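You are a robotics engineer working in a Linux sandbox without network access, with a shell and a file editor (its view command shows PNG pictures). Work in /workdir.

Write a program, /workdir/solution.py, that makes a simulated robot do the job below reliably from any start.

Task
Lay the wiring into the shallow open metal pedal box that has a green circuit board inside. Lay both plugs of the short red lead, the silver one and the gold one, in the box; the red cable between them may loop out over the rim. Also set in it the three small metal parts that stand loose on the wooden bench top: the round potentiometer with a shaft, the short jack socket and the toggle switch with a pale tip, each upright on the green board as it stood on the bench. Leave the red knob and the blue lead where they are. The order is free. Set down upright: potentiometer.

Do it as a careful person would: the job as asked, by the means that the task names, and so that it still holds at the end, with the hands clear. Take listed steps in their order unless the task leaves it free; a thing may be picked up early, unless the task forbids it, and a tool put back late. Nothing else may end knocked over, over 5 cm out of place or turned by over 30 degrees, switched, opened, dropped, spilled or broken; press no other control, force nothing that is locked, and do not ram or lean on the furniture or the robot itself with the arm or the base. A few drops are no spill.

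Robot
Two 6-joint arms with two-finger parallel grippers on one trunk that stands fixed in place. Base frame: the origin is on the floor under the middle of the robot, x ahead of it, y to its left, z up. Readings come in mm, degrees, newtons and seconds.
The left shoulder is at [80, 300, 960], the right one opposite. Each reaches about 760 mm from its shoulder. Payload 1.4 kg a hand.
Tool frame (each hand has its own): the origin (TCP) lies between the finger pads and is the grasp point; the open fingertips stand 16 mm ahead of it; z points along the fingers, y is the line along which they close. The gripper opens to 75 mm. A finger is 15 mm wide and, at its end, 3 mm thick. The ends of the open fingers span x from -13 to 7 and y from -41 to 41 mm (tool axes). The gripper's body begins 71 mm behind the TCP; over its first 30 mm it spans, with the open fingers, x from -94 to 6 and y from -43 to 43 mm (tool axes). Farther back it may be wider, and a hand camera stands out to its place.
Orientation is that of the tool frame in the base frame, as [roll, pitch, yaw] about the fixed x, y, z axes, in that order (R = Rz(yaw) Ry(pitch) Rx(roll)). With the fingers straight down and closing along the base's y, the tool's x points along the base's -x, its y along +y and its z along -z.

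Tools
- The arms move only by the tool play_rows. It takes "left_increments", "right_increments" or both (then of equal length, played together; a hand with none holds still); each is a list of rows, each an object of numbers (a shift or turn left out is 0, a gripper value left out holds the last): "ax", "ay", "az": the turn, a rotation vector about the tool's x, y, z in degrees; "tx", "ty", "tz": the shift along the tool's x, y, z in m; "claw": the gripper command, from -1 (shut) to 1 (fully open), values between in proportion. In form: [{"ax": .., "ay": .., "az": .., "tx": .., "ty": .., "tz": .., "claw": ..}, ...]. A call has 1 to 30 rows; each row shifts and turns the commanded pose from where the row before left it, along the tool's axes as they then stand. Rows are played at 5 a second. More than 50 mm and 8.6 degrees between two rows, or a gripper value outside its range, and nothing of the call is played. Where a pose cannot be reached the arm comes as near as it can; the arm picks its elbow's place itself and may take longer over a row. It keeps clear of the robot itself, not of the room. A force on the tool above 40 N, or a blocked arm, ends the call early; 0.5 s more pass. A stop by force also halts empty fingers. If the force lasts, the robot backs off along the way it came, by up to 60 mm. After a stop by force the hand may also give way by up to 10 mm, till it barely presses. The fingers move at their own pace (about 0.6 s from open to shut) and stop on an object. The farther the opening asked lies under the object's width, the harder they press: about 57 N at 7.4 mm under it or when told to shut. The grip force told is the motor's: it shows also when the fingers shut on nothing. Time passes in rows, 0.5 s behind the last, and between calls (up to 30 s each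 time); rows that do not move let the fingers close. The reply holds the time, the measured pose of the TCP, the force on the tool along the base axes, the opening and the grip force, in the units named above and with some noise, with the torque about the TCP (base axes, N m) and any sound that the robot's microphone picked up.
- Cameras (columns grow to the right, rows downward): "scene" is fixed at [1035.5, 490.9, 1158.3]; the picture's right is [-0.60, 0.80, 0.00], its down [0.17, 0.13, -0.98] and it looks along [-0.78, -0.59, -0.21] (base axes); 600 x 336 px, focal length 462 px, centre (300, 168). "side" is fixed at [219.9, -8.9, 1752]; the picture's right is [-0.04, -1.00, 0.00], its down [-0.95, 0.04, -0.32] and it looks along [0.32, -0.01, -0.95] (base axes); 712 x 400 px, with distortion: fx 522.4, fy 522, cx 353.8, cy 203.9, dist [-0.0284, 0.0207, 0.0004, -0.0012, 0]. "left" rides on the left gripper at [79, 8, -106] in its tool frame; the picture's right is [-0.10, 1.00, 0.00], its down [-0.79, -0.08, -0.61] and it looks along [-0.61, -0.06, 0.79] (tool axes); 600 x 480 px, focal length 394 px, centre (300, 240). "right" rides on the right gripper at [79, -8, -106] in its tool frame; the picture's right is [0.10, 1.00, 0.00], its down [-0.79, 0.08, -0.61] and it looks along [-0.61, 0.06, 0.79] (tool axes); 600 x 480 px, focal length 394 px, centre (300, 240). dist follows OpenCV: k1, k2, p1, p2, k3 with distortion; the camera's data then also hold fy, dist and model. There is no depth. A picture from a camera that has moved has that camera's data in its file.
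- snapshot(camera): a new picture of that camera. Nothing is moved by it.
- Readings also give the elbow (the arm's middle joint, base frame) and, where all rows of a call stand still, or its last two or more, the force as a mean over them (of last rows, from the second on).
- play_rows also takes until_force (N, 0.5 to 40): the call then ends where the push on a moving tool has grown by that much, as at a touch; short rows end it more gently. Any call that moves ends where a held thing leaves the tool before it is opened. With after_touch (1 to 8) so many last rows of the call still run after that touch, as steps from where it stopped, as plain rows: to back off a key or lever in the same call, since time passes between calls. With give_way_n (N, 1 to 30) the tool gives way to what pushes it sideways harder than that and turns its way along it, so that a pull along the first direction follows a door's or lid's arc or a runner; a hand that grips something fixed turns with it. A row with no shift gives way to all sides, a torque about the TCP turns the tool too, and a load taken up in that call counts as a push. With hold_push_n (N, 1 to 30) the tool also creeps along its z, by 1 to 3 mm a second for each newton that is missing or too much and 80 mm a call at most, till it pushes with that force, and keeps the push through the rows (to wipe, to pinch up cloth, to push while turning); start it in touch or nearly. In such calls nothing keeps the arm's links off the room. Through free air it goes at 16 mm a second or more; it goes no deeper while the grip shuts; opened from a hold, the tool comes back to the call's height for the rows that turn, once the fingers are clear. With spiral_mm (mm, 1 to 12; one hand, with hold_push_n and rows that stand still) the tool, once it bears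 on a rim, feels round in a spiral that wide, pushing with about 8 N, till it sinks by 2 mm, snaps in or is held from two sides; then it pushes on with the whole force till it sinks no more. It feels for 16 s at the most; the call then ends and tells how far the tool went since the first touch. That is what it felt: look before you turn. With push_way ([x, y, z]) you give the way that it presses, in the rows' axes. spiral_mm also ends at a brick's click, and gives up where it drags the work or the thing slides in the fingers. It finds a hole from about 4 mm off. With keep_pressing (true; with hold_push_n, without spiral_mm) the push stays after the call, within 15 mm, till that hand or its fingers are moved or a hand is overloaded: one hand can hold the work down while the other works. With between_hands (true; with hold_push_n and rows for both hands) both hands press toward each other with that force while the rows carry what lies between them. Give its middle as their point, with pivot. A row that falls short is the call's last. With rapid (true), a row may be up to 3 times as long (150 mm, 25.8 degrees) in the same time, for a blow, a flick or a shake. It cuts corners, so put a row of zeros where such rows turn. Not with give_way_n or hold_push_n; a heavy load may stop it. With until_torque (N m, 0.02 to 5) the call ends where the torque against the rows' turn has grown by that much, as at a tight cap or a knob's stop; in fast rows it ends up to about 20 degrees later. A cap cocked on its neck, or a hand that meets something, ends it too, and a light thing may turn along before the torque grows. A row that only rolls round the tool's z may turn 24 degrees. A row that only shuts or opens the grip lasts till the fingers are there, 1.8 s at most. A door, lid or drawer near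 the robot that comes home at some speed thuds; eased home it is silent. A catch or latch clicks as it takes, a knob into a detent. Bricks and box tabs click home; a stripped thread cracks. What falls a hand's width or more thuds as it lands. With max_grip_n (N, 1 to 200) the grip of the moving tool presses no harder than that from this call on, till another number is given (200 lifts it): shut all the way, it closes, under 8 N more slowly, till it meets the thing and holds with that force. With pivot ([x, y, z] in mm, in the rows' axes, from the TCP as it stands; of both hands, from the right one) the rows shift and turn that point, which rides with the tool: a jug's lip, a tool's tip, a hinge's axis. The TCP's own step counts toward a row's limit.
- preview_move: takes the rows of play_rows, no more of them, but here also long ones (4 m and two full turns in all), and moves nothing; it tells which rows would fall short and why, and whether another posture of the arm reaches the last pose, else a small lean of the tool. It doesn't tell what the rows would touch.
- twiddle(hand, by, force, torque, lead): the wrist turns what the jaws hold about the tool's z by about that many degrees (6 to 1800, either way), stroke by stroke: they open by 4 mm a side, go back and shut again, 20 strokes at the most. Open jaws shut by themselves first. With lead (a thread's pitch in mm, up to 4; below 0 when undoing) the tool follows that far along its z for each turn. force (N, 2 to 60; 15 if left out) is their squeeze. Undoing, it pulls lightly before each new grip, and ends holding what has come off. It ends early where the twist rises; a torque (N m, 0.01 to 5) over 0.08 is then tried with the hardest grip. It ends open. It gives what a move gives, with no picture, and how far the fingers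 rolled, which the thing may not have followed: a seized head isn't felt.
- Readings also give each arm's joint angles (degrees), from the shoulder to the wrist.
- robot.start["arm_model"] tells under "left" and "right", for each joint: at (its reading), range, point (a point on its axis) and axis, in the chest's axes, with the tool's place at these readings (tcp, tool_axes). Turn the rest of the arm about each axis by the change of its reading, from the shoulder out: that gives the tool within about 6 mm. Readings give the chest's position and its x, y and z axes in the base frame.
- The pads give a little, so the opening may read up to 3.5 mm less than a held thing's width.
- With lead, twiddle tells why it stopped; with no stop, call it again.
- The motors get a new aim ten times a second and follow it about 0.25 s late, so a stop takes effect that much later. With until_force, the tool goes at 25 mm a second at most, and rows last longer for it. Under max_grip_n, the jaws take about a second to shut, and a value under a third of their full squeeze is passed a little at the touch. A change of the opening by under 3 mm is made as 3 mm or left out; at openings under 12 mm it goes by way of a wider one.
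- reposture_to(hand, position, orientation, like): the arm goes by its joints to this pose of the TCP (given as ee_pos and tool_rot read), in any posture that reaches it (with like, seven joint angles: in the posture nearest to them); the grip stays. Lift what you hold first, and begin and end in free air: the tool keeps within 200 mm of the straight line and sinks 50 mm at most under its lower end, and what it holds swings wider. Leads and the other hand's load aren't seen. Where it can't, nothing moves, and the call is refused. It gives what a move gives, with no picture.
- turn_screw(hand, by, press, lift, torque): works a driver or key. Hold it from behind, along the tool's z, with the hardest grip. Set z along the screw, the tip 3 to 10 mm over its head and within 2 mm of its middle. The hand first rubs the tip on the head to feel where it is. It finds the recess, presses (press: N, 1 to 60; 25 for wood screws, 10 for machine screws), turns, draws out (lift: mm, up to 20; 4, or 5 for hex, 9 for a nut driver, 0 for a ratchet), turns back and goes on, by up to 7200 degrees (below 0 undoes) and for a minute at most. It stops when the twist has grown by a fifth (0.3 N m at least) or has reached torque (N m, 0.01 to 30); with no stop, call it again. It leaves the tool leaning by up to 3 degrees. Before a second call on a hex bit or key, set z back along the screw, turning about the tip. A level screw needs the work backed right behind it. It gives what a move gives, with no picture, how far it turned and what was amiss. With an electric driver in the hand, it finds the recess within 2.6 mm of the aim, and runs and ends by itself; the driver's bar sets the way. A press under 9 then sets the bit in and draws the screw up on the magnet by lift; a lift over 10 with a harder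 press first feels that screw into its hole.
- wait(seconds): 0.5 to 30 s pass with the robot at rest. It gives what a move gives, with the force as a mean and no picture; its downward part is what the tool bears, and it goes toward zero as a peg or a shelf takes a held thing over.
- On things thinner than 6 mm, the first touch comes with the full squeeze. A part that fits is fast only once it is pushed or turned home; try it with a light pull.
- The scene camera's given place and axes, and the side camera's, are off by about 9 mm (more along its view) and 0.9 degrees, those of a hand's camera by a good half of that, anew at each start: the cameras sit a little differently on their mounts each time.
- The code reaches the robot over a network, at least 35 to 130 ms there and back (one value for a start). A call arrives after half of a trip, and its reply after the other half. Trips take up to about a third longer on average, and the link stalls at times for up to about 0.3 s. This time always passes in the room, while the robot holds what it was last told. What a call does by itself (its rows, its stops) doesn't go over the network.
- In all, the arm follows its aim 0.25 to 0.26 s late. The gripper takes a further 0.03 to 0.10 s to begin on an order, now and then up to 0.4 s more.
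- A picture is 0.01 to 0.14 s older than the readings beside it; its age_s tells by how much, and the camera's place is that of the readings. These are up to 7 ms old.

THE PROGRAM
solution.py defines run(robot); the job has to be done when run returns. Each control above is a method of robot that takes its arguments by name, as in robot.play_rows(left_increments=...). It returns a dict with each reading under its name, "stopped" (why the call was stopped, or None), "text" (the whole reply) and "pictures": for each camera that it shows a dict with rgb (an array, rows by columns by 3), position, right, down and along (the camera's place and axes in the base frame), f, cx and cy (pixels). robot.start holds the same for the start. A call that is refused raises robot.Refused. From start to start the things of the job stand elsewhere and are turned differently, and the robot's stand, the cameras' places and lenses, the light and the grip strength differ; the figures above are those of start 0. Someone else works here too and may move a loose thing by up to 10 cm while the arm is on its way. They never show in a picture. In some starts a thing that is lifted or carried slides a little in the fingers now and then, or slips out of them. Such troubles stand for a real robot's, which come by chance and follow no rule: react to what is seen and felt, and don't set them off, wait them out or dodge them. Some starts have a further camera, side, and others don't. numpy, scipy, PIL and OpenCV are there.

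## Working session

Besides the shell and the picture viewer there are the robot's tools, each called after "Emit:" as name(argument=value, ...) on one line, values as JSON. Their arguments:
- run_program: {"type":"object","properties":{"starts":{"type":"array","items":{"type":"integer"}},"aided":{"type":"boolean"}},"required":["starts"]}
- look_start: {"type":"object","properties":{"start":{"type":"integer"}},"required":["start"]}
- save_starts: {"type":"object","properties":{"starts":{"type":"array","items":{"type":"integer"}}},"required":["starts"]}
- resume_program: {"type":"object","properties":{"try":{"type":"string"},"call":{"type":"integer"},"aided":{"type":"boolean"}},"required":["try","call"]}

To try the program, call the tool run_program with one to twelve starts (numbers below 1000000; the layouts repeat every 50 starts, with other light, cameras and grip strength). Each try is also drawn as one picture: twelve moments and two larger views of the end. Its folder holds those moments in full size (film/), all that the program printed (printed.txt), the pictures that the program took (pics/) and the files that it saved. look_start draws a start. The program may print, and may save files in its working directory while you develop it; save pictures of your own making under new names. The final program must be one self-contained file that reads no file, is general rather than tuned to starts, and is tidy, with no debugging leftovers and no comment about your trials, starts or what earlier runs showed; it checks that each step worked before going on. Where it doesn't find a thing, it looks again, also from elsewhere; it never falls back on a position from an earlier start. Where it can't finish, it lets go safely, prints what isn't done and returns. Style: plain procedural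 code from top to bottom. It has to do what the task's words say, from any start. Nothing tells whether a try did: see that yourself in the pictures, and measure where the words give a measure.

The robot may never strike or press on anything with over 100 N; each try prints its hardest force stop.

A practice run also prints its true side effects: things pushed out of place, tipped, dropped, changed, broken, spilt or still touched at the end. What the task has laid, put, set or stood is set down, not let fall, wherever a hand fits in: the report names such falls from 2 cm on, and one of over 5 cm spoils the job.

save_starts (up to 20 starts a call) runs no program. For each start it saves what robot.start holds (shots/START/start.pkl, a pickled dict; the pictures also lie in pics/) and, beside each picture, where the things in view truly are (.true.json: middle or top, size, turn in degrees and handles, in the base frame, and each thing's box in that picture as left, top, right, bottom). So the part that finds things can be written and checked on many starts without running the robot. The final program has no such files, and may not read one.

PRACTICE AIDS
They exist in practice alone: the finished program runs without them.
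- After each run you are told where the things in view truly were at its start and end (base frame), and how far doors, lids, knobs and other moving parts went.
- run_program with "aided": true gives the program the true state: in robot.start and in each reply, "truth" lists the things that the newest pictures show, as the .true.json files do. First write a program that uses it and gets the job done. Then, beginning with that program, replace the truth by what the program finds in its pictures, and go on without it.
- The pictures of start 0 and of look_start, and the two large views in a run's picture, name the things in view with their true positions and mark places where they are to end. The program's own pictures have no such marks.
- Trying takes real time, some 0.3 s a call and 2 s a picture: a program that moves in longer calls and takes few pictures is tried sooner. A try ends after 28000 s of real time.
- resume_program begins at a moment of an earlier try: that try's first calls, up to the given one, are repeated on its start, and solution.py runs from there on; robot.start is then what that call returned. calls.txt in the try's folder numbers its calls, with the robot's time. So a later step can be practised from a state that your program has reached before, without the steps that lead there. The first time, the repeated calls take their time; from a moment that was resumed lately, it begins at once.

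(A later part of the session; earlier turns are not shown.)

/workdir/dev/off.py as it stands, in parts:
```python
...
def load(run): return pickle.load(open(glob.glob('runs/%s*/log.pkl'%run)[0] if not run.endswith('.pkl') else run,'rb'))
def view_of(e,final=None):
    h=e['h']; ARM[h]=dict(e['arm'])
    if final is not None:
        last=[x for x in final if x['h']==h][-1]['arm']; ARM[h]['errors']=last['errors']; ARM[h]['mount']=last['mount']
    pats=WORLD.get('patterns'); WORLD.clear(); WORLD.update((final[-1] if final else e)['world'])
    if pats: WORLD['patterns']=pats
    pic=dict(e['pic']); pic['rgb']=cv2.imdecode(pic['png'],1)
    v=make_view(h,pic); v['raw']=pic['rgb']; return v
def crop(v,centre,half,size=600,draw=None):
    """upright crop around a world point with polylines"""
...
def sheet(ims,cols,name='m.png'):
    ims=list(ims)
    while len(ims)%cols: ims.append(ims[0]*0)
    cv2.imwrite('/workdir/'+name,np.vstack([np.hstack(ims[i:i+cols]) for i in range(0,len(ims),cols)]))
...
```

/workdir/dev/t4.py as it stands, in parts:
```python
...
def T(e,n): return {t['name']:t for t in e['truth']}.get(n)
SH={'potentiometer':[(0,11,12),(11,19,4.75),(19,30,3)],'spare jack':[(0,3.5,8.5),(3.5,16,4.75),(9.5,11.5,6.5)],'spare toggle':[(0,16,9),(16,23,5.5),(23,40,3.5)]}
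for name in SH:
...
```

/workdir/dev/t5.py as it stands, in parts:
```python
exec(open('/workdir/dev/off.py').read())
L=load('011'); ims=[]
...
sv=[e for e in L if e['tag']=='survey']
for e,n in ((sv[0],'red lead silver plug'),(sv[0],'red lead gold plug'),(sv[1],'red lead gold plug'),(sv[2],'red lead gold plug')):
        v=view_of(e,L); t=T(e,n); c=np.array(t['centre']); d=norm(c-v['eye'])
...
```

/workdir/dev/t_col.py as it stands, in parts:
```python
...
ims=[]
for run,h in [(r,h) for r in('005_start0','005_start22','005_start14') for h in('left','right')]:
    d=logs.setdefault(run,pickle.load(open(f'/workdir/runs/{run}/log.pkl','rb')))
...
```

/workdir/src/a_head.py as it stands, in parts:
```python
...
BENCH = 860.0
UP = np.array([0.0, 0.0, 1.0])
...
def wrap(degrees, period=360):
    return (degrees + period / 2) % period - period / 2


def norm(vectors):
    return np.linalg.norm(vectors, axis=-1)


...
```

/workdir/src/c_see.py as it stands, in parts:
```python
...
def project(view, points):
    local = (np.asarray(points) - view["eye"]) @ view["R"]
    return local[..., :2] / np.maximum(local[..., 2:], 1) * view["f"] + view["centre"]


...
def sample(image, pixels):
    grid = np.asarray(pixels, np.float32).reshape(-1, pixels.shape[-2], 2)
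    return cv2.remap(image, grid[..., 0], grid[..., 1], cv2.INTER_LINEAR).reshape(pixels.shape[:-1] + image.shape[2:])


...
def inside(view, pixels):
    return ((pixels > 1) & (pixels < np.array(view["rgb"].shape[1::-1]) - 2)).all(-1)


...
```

View /workdir/m.png

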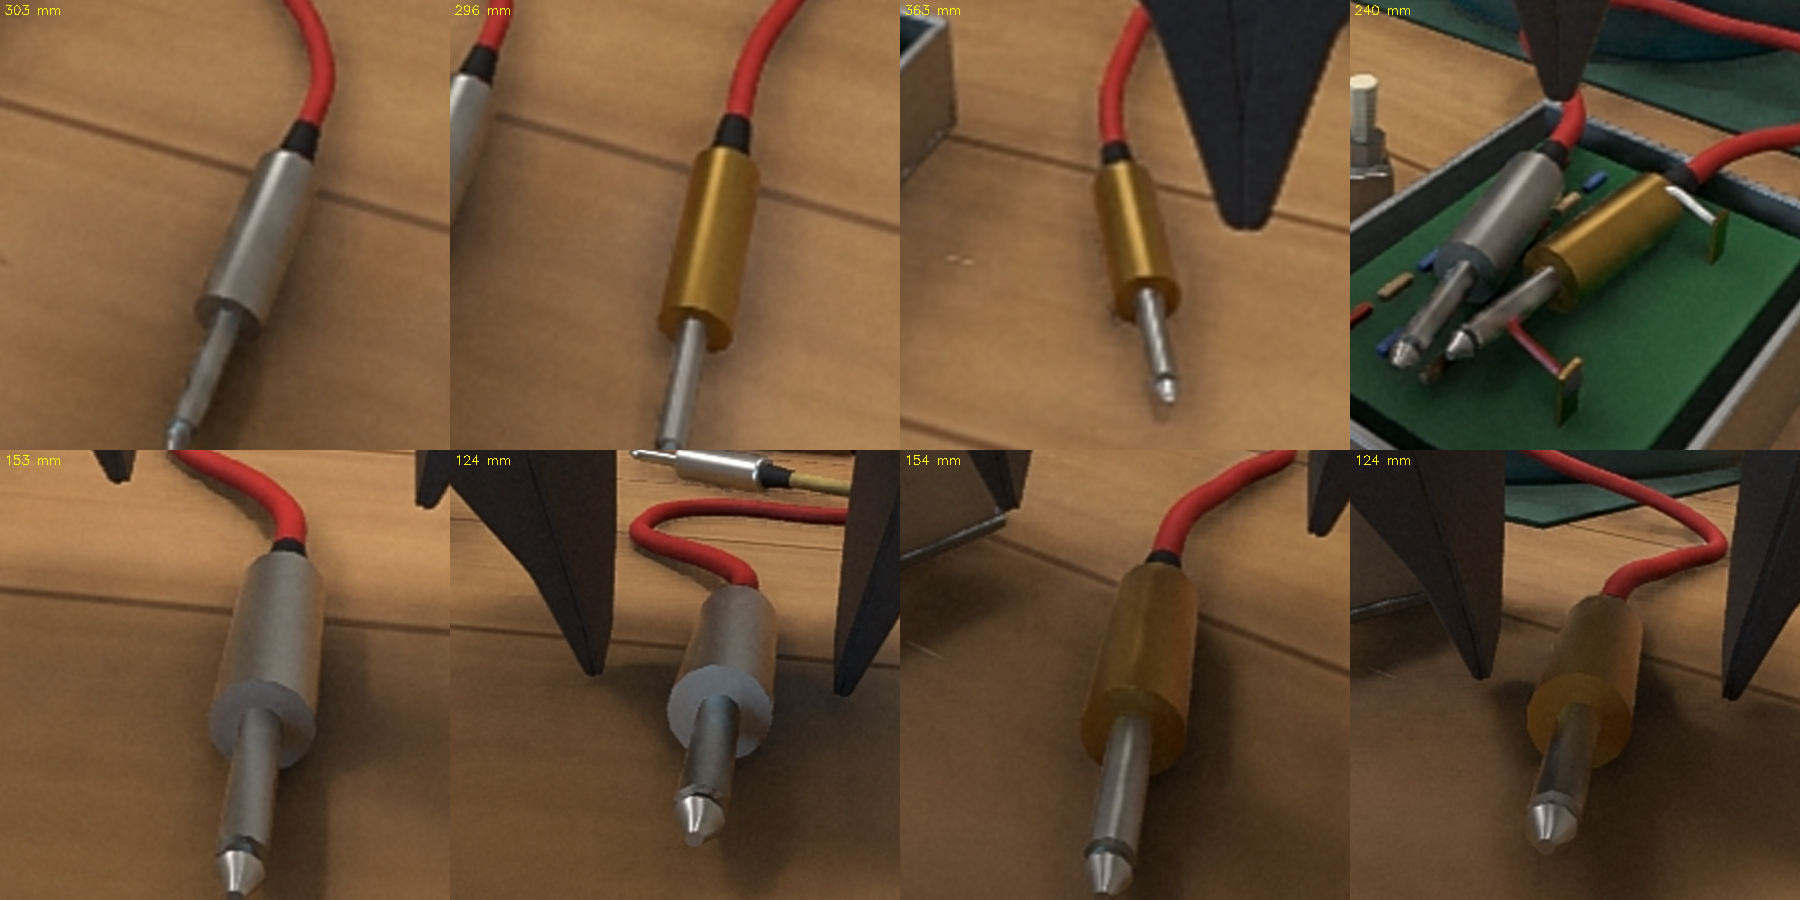

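```bash
cd /workdir && cat > dev/m0.py <<'E'
exec(open('/workdir/dev/off.py').read())
SHAPES={'potentiometer':[(0,11,12,'metal'),(11,19,4.7,'brass'),(19,30,3,'grey')],
 'spare jack':[(0,3.5,8.5,'brown'),(3.5,16,4.7,'grey'),(9,11,6.4,'metal'),(16,16.1,3.1,'dark')],
 'spare toggle':[(0,16,8,None),(16,23,5.7,'metal'),(23,40,3.5,'grey')],
 'red lead silver plug':[(-48,-20,3.1,'grey'),(-20,20,7.3,'grey'),(20,30,4.3,'dark'),(30,36,3,'red')],
 'red lead gold plug':[(-48,-20,3.1,'grey'),(-20,20,7.3,'brass'),(20,30,4.3,'dark'),(30,36,3,'red')]}
def edge_maps(view):
    logs=np.log(view['rgb']+20)
    chans=np.dstack([logs.mean(-1),1.5*(logs[...,0]-logs[...,1]),1.5*(logs[...,1]-logs[...,2])])
    gx,gy=(cv2.Sobel(chans,cv2.CV_32F,*d,scale=1/8) for d in ((1,0),(0,1)))
    xx,yy,xy=(gx*gx).sum(-1),(gy*gy).sum(-1),(gx*gy).sum(-1)
    view['edges']=np.dstack([yy-xx,-2*xy])/(xx+yy+0.03**2)[...,None]
def probes(shape):
    edge,tang,skin,seg=[],[],[],[]
    for k,(z0,z1,r,colour) in enumerate(shape):
        if colour is None: continue
        n=int((z1-z0)/2.5)
        for z in z0+(z1-z0)*(np.arange(n)+.5)/max(n,1):
            edge+=[(r,0,z),(-r,0,z)]; tang+=[(0,0,1)]*2
        n=int(r/1.6+1.5)*4
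        for a in (np.arange(n)+.5)*2*np.pi/n:
            for z in (z0,z1): edge.append((r*np.cos(a),r*np.sin(a),z)); tang.append((-np.sin(a),np.cos(a),0))
    return np.array(edge,np.float32),np.array(tang,np.float32)
def visible(shape,pts,sin):
    sin=np.where(abs(sin)<1e-3,1e-3,sin)[:,None]; cos=np.sqrt(1-sin*sin)+1e-6
    vis=np.ones((len(sin),len(pts)),bool); a,b,z=pts.T
    for z0,z1,r,_ in shape:
        half=np.sqrt(np.maximum((r-.3)**2-a*a,0))
        l0,l1=(z0-z)/sin,(z1-z)/sin
        vis&=np.minimum(np.maximum(l0,l1),(half-b)/cos)-np.maximum(np.maximum(np.minimum(l0,l1),(-half-b)/cos),0)<.3
    return vis
def frames(view,p,u):
    p=(p-view['eye'])@view['R']; u=u@view['R']; back=-p/norm(p)[:,None]
    s=np.cross(u,back); s/=norm(s)[:,None]+1e-9
    return p,np.stack([s,np.cross(s,u),u],1),(u*back).sum(1)
def edge_score(view,shape,p,u,key='edges',full=False):
    pts,tang=probes(shape)
    p,F,sin=frames(view,p,np.broadcast_to(u,p.shape))
    loc=p[:,None]+pts@F; flat=loc[...,:2]/loc[...,2:]
    t=tang@F; t=t[...,:2]-flat*t[...,2:]; L=norm(t)+1e-6
    px=flat*view['f']+view['centre']
    e=sample(view[key],px); w=visible(shape,pts,sin)*L
    resp=(e[...,0]*(t[...,0]**2-t[...,1]**2)+e[...,1]*2*t[...,0]*t[...,1])/L**2
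    sc=(resp*w).sum(1)/w.sum(1)
    return (sc,px,w,resp) if full else sc
rng=np.random.default_rng(0)
def refine(f,x,sig,n=150,it=7):
    sig=np.array(sig,float)
    for i in range(it):
        X=x+rng.normal(size=(n,len(x)))*sig; X[0]=x; s=f(X); x=X[s.argmax()]; sig=sig*.6
    return x,s.max()
def dirs(a): a=np.radians(a); return np.stack([np.cos(a),np.sin(a),a*0],-1)
def T(e,n): return {t['name']:t for t in e['truth']}.get(n)
E
cat > dev/t6.py <<'E'
exec(open('/workdir/dev/m0.py').read())
import time
ims=[]
data={}
for run in ('012','011'):
  L=load(run)
  for name in SHAPES:
    es=[e for e in L if e['tag']==name]
    es=(es[0::5]+es[1::5]) if run=='012' else es[:2]
    if not es: continue
    es=es[:2]+[e for e in L if e['tag']=='survey'][:1]+es[2:]
    for e in es:
        v=view_of(e,L); edge_maps(v); t=T(e,name); plug='plug' in name
        if t is None: continue
        a=wrap(t['yaw']+90,180); c=np.r_[t['centre'][:2],BENCH+7.5*plug]+plug*dirs(a)*12
        def f(X): return edge_score(v,SHAPES[name],X[:,:3],dirs(X[:,3]) if plug else UP)
        best=max([refine(f,np.r_[c,a],[4,4,2,3]) for _ in range(3)],key=lambda r:r[1])
        x=best[0]; data.setdefault(name,[]).append((v,x))
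        sc,px,w,resp=edge_score(v,SHAPES[name],x[None,:3],dirs(x[None,3]) if plug else UP,full=True)
        print(name,x-np.r_[c,a],'%.2f'%sc[0])
        if len(data[name])<=3:
            mid=x[:3]+(UP*t['size'][2]/2 if not plug else -dirs(a)*10); d=norm(mid-v['eye']); half=394*(42 if plug else 26)/d
            im=crop(v,mid,half,360); cc=project(v,mid)
            for q,ww,r in zip(px[0],w[0],resp[0]):
                if ww>0: cv2.circle(im,tuple(np.round(180-(q-cc)*180/half).astype(int)),1,(0,255,0) if r>.4 else (0,0,255),-1)
            ims.append(im)
sheet(ims,5)
pickle.dump({k:[({a:v[a] for a in ('edges','eye','R','f','centre')},x) for v,x in d] for k,d in data.items()},open('/tmp/fit.pkl','wb'))
E
time python3 dev/t6.py
```

```text
potentiometer [ 0.5 -0.2 -0.6  2.5] 0.67
potentiometer [ 1.  -0.6 -1.4 -0.4] 0.68
potentiometer [ 3.7  1.  -4.8  3.5] 0.75
potentiometer [ 0.5 -0.5 -0.7 -1.9] 0.69
potentiometer [ 0.3 -0.1 -2.8 -1.7] 0.67
potentiometer [ 0.3  0.1 -0.5 -6.1] 0.69
potentiometer [-0.  -0.5 -2.  -6.7] 0.69
potentiometer [ 0.4  1.  -0.6 -0.6] 0.68
potentiometer [ 1.2  1.9 -0.5  2.1] 0.67
potentiometer [ 0.   1.2 -0.3 -2.1] 0.68
potentiometer [ 0.6 -0.1 -3.3 -6.4] 0.68
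potentiometer [ 0.2  1.1 -0.5  3.1] 0.68
potentiometer [ 1.   1.4 -1.5 -2.1] 0.67
spare jack [ 2.   3.5 -1.   7.5] 0.69
spare jack [ 1.5  0.3 -1.9 -0.4] 0.69
spare jack [ 1.8  2.1 -2.4  1.4] 0.66
spare jack [ 1.7  0.7 -1.5 -0.9] 0.70
spare jack [ 0.3  0.6 -2.8 -5.5] 0.68
spare jack [ 1.6  2.4 -1.1 -1.7] 0.60
spare jack [ 1.2  1.4 -1.3 -1.2] 0.63
spare jack [ 0.9  0.9 -1.2 -1.3] 0.59
spare jack [ 0.7  0.6 -3.1  5.7] 0.70
spare toggle [ 0.6  0.6 -1.2  0.5] 0.70
spare toggle [ 0.2  1.3 -0.6  3.8] 0.69
spare toggle [ 6.1  0.1 -5.1 -2. ] 0.55
spare toggle [ 1.7  0.2 -0.1 -2.7] 0.66
spare toggle [ 2.2  2.8 -1.6  1. ] 0.70
spare toggle [ 2.2  0.1 -1.2  4.4] 0.57
spare toggle [ 2.   1.  -1.3  2.1] 0.60
spare toggle [ 2.4  1.3 -1.3 -0.1] 0.58
spare toggle [ 1.4  1.1 -1.3 -2.1] 0.66
red lead silver plug [ 1.8 -6.5 -3.7 -0.7] 0.59
red lead silver plug [ 0.8 -8.  -2.5 -0.9] 0.61
red lead silver plug [-1.2 -7.3 -3.8 -0.3] 0.57
red lead gold plug [ 2.5 -0.9 -4.5 -0. ] 0.71
red lead gold plug [ 0.8 -1.5 -3.1 -0. ] 0.65
red lead gold plug [-1.6 -8.1 -3.5 -0.8] 0.66
real	0m5.382s
user	0m4.351s
sys	0m1.135s
```

View /workdir/m.png

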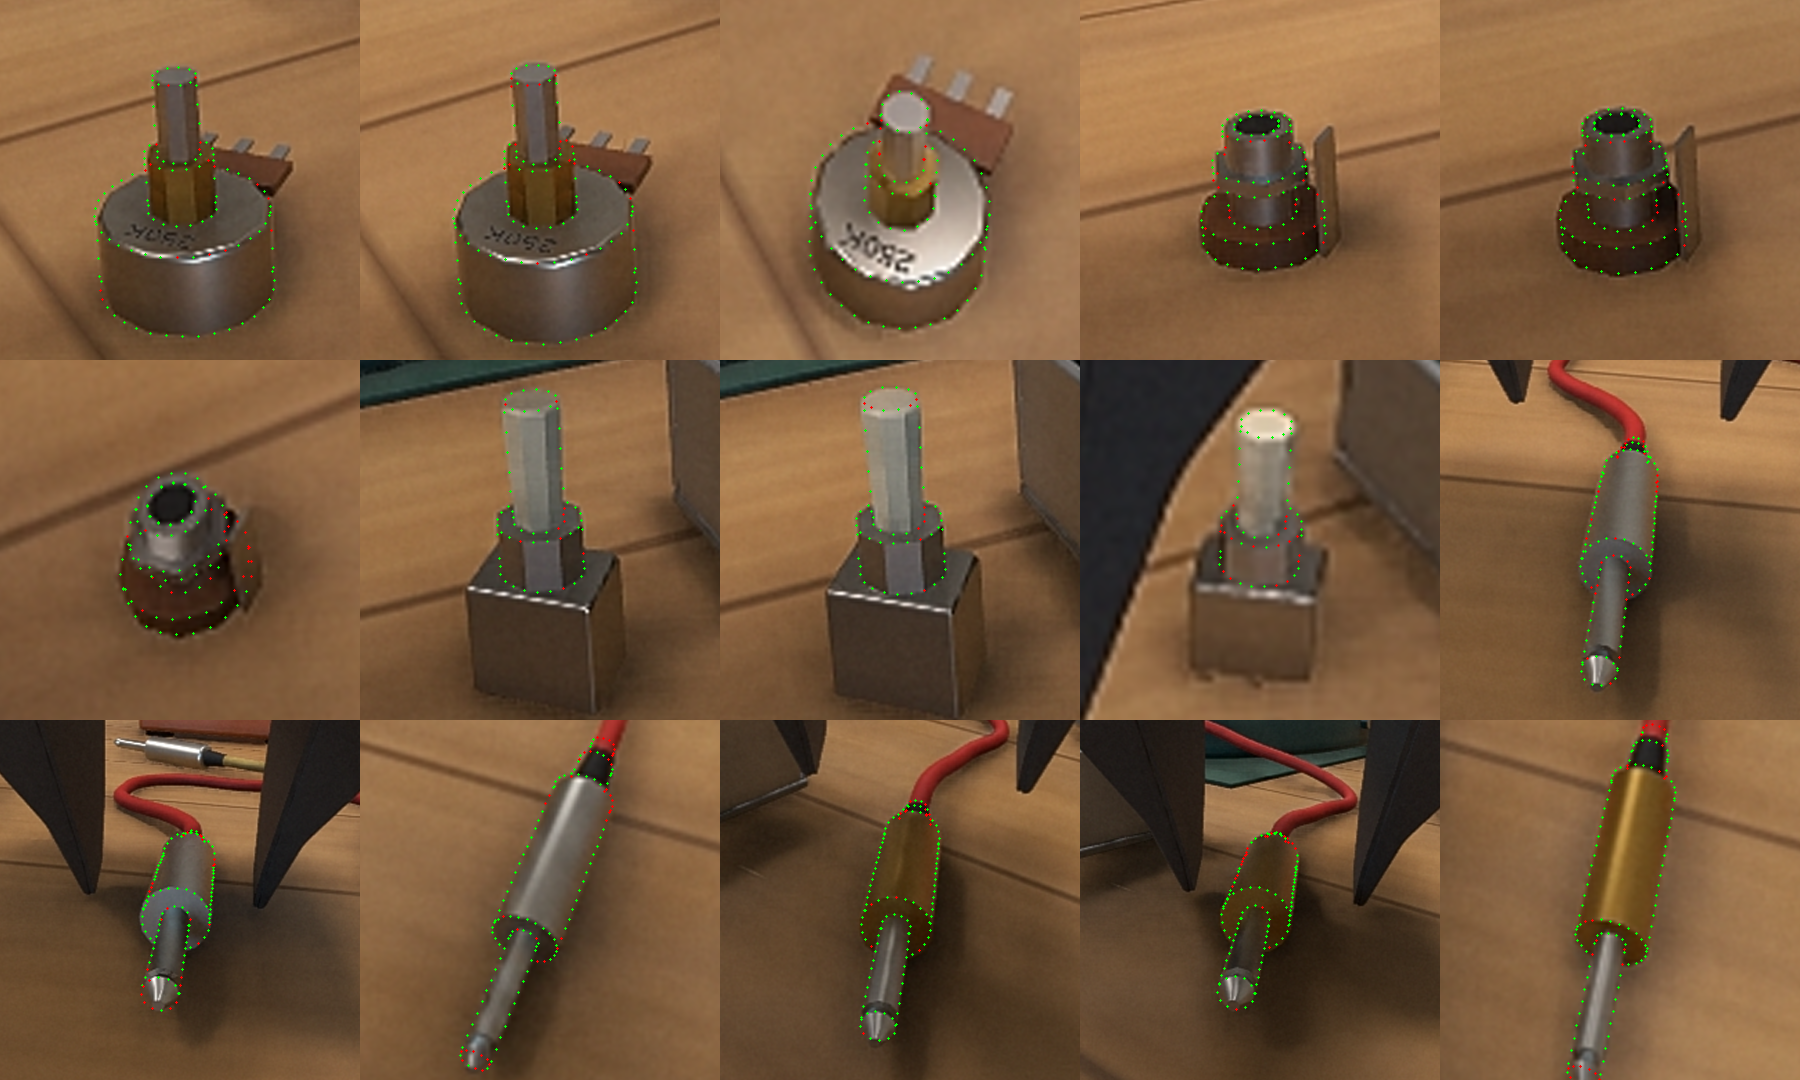

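```bash
cd /workdir && cat > dev/t7.py <<'E'
exec(open('/workdir/dev/m0.py').read())
D=pickle.load(open('/tmp/fit.pkl','rb'))
D['plug']=D.pop('red lead silver plug')+D.pop('red lead gold plug')
build={'potentiometer':(lambda x:[(0,x[0],x[1],'m'),(x[0],x[2],x[3],'b'),(x[2],30,x[4],'g')],[11,11.8,19,4.7,3]),
 'spare jack':(lambda x:[(0,x[0],x[1],'m'),(x[0],x[2],x[3],'b'),(x[4],x[5],x[6],'g'),(x[2],x[2]+.1,x[7],'d')],[3.5,8.4,16,4.7,9,11,6.4,3.1]),
 'spare toggle':(lambda x:[(0,x[0],8,None),(x[0],x[1],x[2],'m'),(x[1],40,x[3],'g')],[16,23,5.7,3.5]),
 'plug':(lambda x:[(x[0],-20,x[1],'g'),(-20,x[2],x[3],'g'),(x[2],x[4],x[5],'d')],[-48,3.1,20,7.3,30,4.3])}
from scipy.optimize import minimize
for name,(b,x0) in build.items():
    x0=np.array(x0,float); items=D[name]; plug=name=='plug'
    for rnd in range(3):
        def total(x): return np.mean([edge_score(v,b(x),p[None,:3],dirs(p[None,3]) if plug else UP)[0] for v,p in items])
        for k in range(len(x0)):
            ds=np.linspace(-1,1,11)*(2 if plug and k in(0,2,4) else .8)
            s=[total(x0+np.eye(len(x0))[k]*d) for d in ds]; x0[k]+=ds[np.argmax(s)]
        items=[(v,refine(lambda X:edge_score(v,b(x0),X[:,:3],dirs(X[:,3]) if plug else UP),p,[1,1,1,1],80,5)[0]) for v,p in items]
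        print(name,np.round(x0,2).tolist(),'%.3f'%total(x0))
    print(np.array([p[2] for v,p in items])-860)
E
time python3 dev/t7.py
```

```text
potentiometer [10.84, 11.8, 19.0, 4.38, 2.84] 0.751
potentiometer [10.84, 11.8, 19.0, 4.38, 2.84] 0.752
potentiometer [10.84, 11.8, 19.0, 4.38, 2.84] 0.753
[-0.3 -0.8 -5.  -0.3 -3.8 -0.1 -1.6 -0.4 -0.2 -0.1 -2.6 -0.3 -1.3]
spare jack [3.66, 8.56, 16.16, 4.38, 9.0, 10.68, 6.4, 2.94] 0.692
spare jack [3.66, 8.56, 16.16, 4.38, 9.0, 10.84, 6.4, 2.94] 0.694
spare jack [3.66, 8.56, 16.16, 4.38, 9.0, 10.84, 6.4, 2.94] 0.694
[-0.9 -1.5 -2.6 -1.6 -3.2 -1.1 -1.3 -1.3 -2.4]
spare toggle [15.36, 23.16, 5.54, 3.5] 0.665
spare toggle [15.84, 23.16, 5.54, 3.5] 0.678
spare toggle [16.0, 23.16, 5.54, 3.5] 0.679
[-1.  -1.4 -5.5  0.5 -1.5 -1.2 -1.3 -1.2 -1.4]
plug [-48.0, 3.1, 19.2, 7.3, 30.0, 3.98] 0.676
plug [-48.0, 3.1, 19.2, 7.3, 30.0, 3.98] 0.678
plug [-48.0, 3.1, 19.2, 7.3, 30.0, 3.98] 0.678
[3.8 5.2 3.8 3.6 4.5 3.8]
real	0m6.720s
user	0m6.619s
sys	0m0.181s
```

```bash
cd /workdir && cat >> dev/m0.py <<'E'
SHAPES={'potentiometer':[(0,11,11.8,'metal'),(11,19,4.4,'brass'),(19,30,2.85,'grey')],
 'spare jack':[(0,3.7,8.5,'brown'),(3.7,16,4.4,'grey'),(9,11,6.4,'metal'),(16,16.1,2.95,'dark')],
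 'spare toggle':[(0,16,8,None),(16,23,5.55,'metal'),(23,40,3.5,'grey')],
 'red lead silver plug':[(-48,-20,3.1,'grey'),(-20,19.5,7.3,'grey'),(19.5,30,4,'dark'),(30,38,2.8,'red')],
 'red lead gold plug':[(-48,-20,3.1,'grey'),(-20,19.5,7.3,'brass'),(19.5,30,4,'dark'),(30,38,2.8,'red')]}
E
cat > dev/t8.py <<'E'
exec(open('/workdir/dev/m0.py').read())
stat={}
for run in ('012','011','005_start14','005_start22','010'):
  L=load(run)
  for e in L[::(3 if run=='012' else 1)]:
    if 'world' not in e: continue
    v=view_of(e,L); edge_maps(v)
    m=(abs(v['red']-.35)<.2)&(abs(v['yellow']-.5)<.25); wood=[np.median(v[k][m]) for k in('red','yellow')]+[np.median(v['logs'][...,1][m])]
    stat.setdefault(('wood',run),[]).append(wood)
    for name,shape in SHAPES.items():
        t=T(e,name); plug='plug' in name
        if t is None or t['centre'][2]>885 or t['tilt']>10 and not plug: continue
        a=wrap(t['yaw']+90,180); c=np.r_[t['centre'][:2],BENCH+7.5*plug]+plug*dirs(a)*12
        if not inside(v,project(v,c)) or norm(c-v['eye'])>380: continue
        def f(X): return edge_score(v,shape,X[:,:3],dirs(X[:,3]) if plug else UP)
        x,s=refine(f,np.r_[c,a],[4,4,2,3],300)
        if s<.5: continue
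        p,F,sin=frames(v,x[None,:3],(dirs(x[3]) if plug else UP)[None])
        for k,(z0,z1,r,col) in enumerate(shape):
          for part,pts in (('side',[(r*np.cos(a),r*np.sin(a),z) for a in np.radians([55,90,125]) for z in z0+(z1-z0)*np.array([.25,.5,.75])]),('end',[(r*.75*np.cos(a),r*.75*np.sin(a),z0-.05 if plug else z1+.05) for a in np.arange(8)*np.pi/4])):
            pts=np.array(pts); loc=p[:,None]+pts@F; px=(loc[...,:2]/loc[...,2:]*v['f']+v['centre']); w=visible(shape,pts,sin)[0]
            vals=np.stack([sample(v['red'],px)[0],sample(v['yellow'],px)[0],sample(v['logs'],px)[0][:,1]],1)[w]-wood
            stat.setdefault((name,k,col,part),[]).extend(vals)
np.set_printoptions(precision=2)
for k,vals in sorted(stat.items(),key=str):
    if len(vals): print(k,len(vals),*np.percentile(vals,[10,50,90],axis=0).T)
E
time python3 dev/t8.py
```

```text
Traceback (most recent call last):
  File "/workdir/dev/t8.py", line 5, in <module>
    for e in L[::(3 if run=='012' else 1)]:
             ~^^^^^^^^^^^^^^^^^^^^^^^^^^^^
KeyError: slice(None, None, 1)

real	0m5.794s
user	0m5.736s
sys	0m0.178s
```

```bash
cd /workdir && sed -i "s/'005_start14','005_start22',//" dev/t8.py && python3 dev/t8.py
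```

```text
('potentiometer', 0, 'metal', 'end') 196 [-0.23 -0.2  -0.16] [-0.3  -0.27 -0.23] [-0.47 -0.1   0.16]
('potentiometer', 0, 'metal', 'side') 252 [-0.19 -0.02  0.04] [-0.31 -0.1   0.07] [-0.69 -0.45 -0.07]
('potentiometer', 1, 'brass', 'end') 140 [-0.12 -0.01  0.04] [-0.1   0.15  0.28] [-0.69 -0.36 -0.06]
('potentiometer', 1, 'brass', 'side') 252 [-0.04  0.08  0.2 ] [0.22 0.44 0.73] [-0.89 -0.64 -0.08]
('potentiometer', 2, 'grey', 'end') 224 [-0.24 -0.2  -0.15] [-0.35 -0.3  -0.25] [-0.17  0.03  0.22]
('potentiometer', 2, 'grey', 'side') 252 [-0.29 -0.06  0.  ] [-0.42 -0.14 -0.02] [-0.58 -0.32  0.23]
('red lead gold plug', 0, 'grey', 'end') 80 [-0.29 -0.15 -0.03] [-0.38 -0.25 -0.06] [-4.76 -0.19  0.48]
('red lead gold plug', 0, 'grey', 'side') 90 [-0.29 -0.19 -0.06] [-0.38 -0.27 -0.05] [-4.76 -0.2   0.19]
('red lead gold plug', 1, 'brass', 'end') 70 [0.02 0.1  0.22] [0.28 0.45 0.7 ] [-0.89 -0.61 -0.36]
('red lead gold plug', 1, 'brass', 'side') 90 [-0.05  0.04  0.19] [0.12 0.32 0.52] [-0.64 -0.38  0.06]
('red lead gold plug', 2, 'dark', 'side') 56 [-0.21 -0.06  0.02] [-0.35 -0.14  0.09] [-1.29 -0.93 -0.38]
('red lead gold plug', 3, 'red', 'side') 86 [-0.02  0.52  0.83] [-0.34 -0.29 -0.02] [-1.16 -0.81 -0.49]
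('red lead silver plug', 0, 'grey', 'end') 80 [-0.3  -0.2  -0.03] [-0.39 -0.31 -0.06] [-4.81 -0.4   0.04]
('red lead silver plug', 0, 'grey', 'side') 90 [-0.3  -0.21 -0.09] [-0.38 -0.29 -0.16] [-4.76 -0.19  0.38]
('red lead silver plug', 1, 'grey', 'end') 70 [-0.26 -0.09 -0.02] [-0.39 -0.16 -0.04] [-0.77 -0.44  0.05]
('red lead silver plug', 1, 'grey', 'side') 90 [-0.24 -0.18 -0.01] [-0.35 -0.29 -0.03] [-0.52 -0.13  0.32]
('red lead silver plug', 2, 'dark', 'side') 75 [-0.22 -0.14 -0.03] [-0.36 -0.3  -0.18] [-1.91 -1.31 -0.06]
('red lead silver plug', 3, 'red', 'side') 86 [0.2  0.64 0.84] [-0.32 -0.27 -0.09] [-1.63 -1.03 -0.57]
('spare jack', 0, 'brown', 'end') 152 [-0.05  0.11  0.18] [-0.19 -0.02  0.05] [-1.15 -0.82 -0.39]
('spare jack', 0, 'brown', 'side') 216 [-0.05  0.1   0.2 ] [-0.31 -0.02  0.16] [-1.37 -1.09 -0.69]
('spare jack', 1, 'grey', 'end') 192 [-0.23 -0.19 -0.09] [-0.35 -0.28 -0.15] [-0.65 -0.39 -0.11]
('spare jack', 1, 'grey', 'side') 135 [-0.27 -0.07  0.01] [-0.41 -0.2  -0.08] [-0.85 -0.48  0.18]
('spare jack', 2, 'metal', 'end') 120 [-0.24 -0.16 -0.04] [-0.36 -0.26 -0.16] [-0.73 -0.36 -0.02]
('spare jack', 2, 'metal', 'side') 216 [-0.13 -0.06  0.03] [-0.28 -0.17 -0.06] [-0.75 -0.45 -0.28]
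('spare jack', 3, 'dark', 'end') 192 [-0.23 -0.19 -0.1 ] [-0.36 -0.3  -0.17] [-1.24 -0.84 -0.46]
('spare jack', 3, 'dark', 'side') 216 [-0.27 -0.21 -0.19] [-0.36 -0.32 -0.29] [-0.89 -0.56 -0.36]
('spare toggle', 0, None, 'end') 265 [-0.26 -0.19 -0.1 ] [-0.37 -0.28 -0.18] [-0.74 -0.36  0.03]
('spare toggle', 0, None, 'side') 477 [-0.24 -0.07  0.  ] [-0.31 -0.14  0.  ] [-0.86 -0.41 -0.1 ]
('spare toggle', 1, 'metal', 'end') 265 [-0.29 -0.22 -0.14] [-0.34 -0.28 -0.2 ] [-0.52 -0.26  0.13]
('spare toggle', 1, 'metal', 'side') 477 [-0.31 -0.14 -0.05] [-0.42 -0.23 -0.12] [-0.73 -0.29  0.44]
('spare toggle', 2, 'grey', 'end') 424 [-0.23 -0.2   0.02] [-0.28 -0.24 -0.1 ] [-0.16  0.47  0.59]
('spare toggle', 2, 'grey', 'side') 477 [-0.31 -0.23 -0.18] [-0.33 -0.27 -0.21] [-0.29  0.1   0.32]
('wood', '010') 39 [0.28 0.3  0.3 ] [0.37 0.38 0.39] [4.57 4.76 4.88]
('wood', '011') 24 [0.27 0.28 0.29] [0.38 0.39 0.4 ] [4.52 4.73 4.82]
('wood', '012') 26 [0.29 0.3  0.31] [0.37 0.38 0.39] [4.5  4.7  4.83]
```

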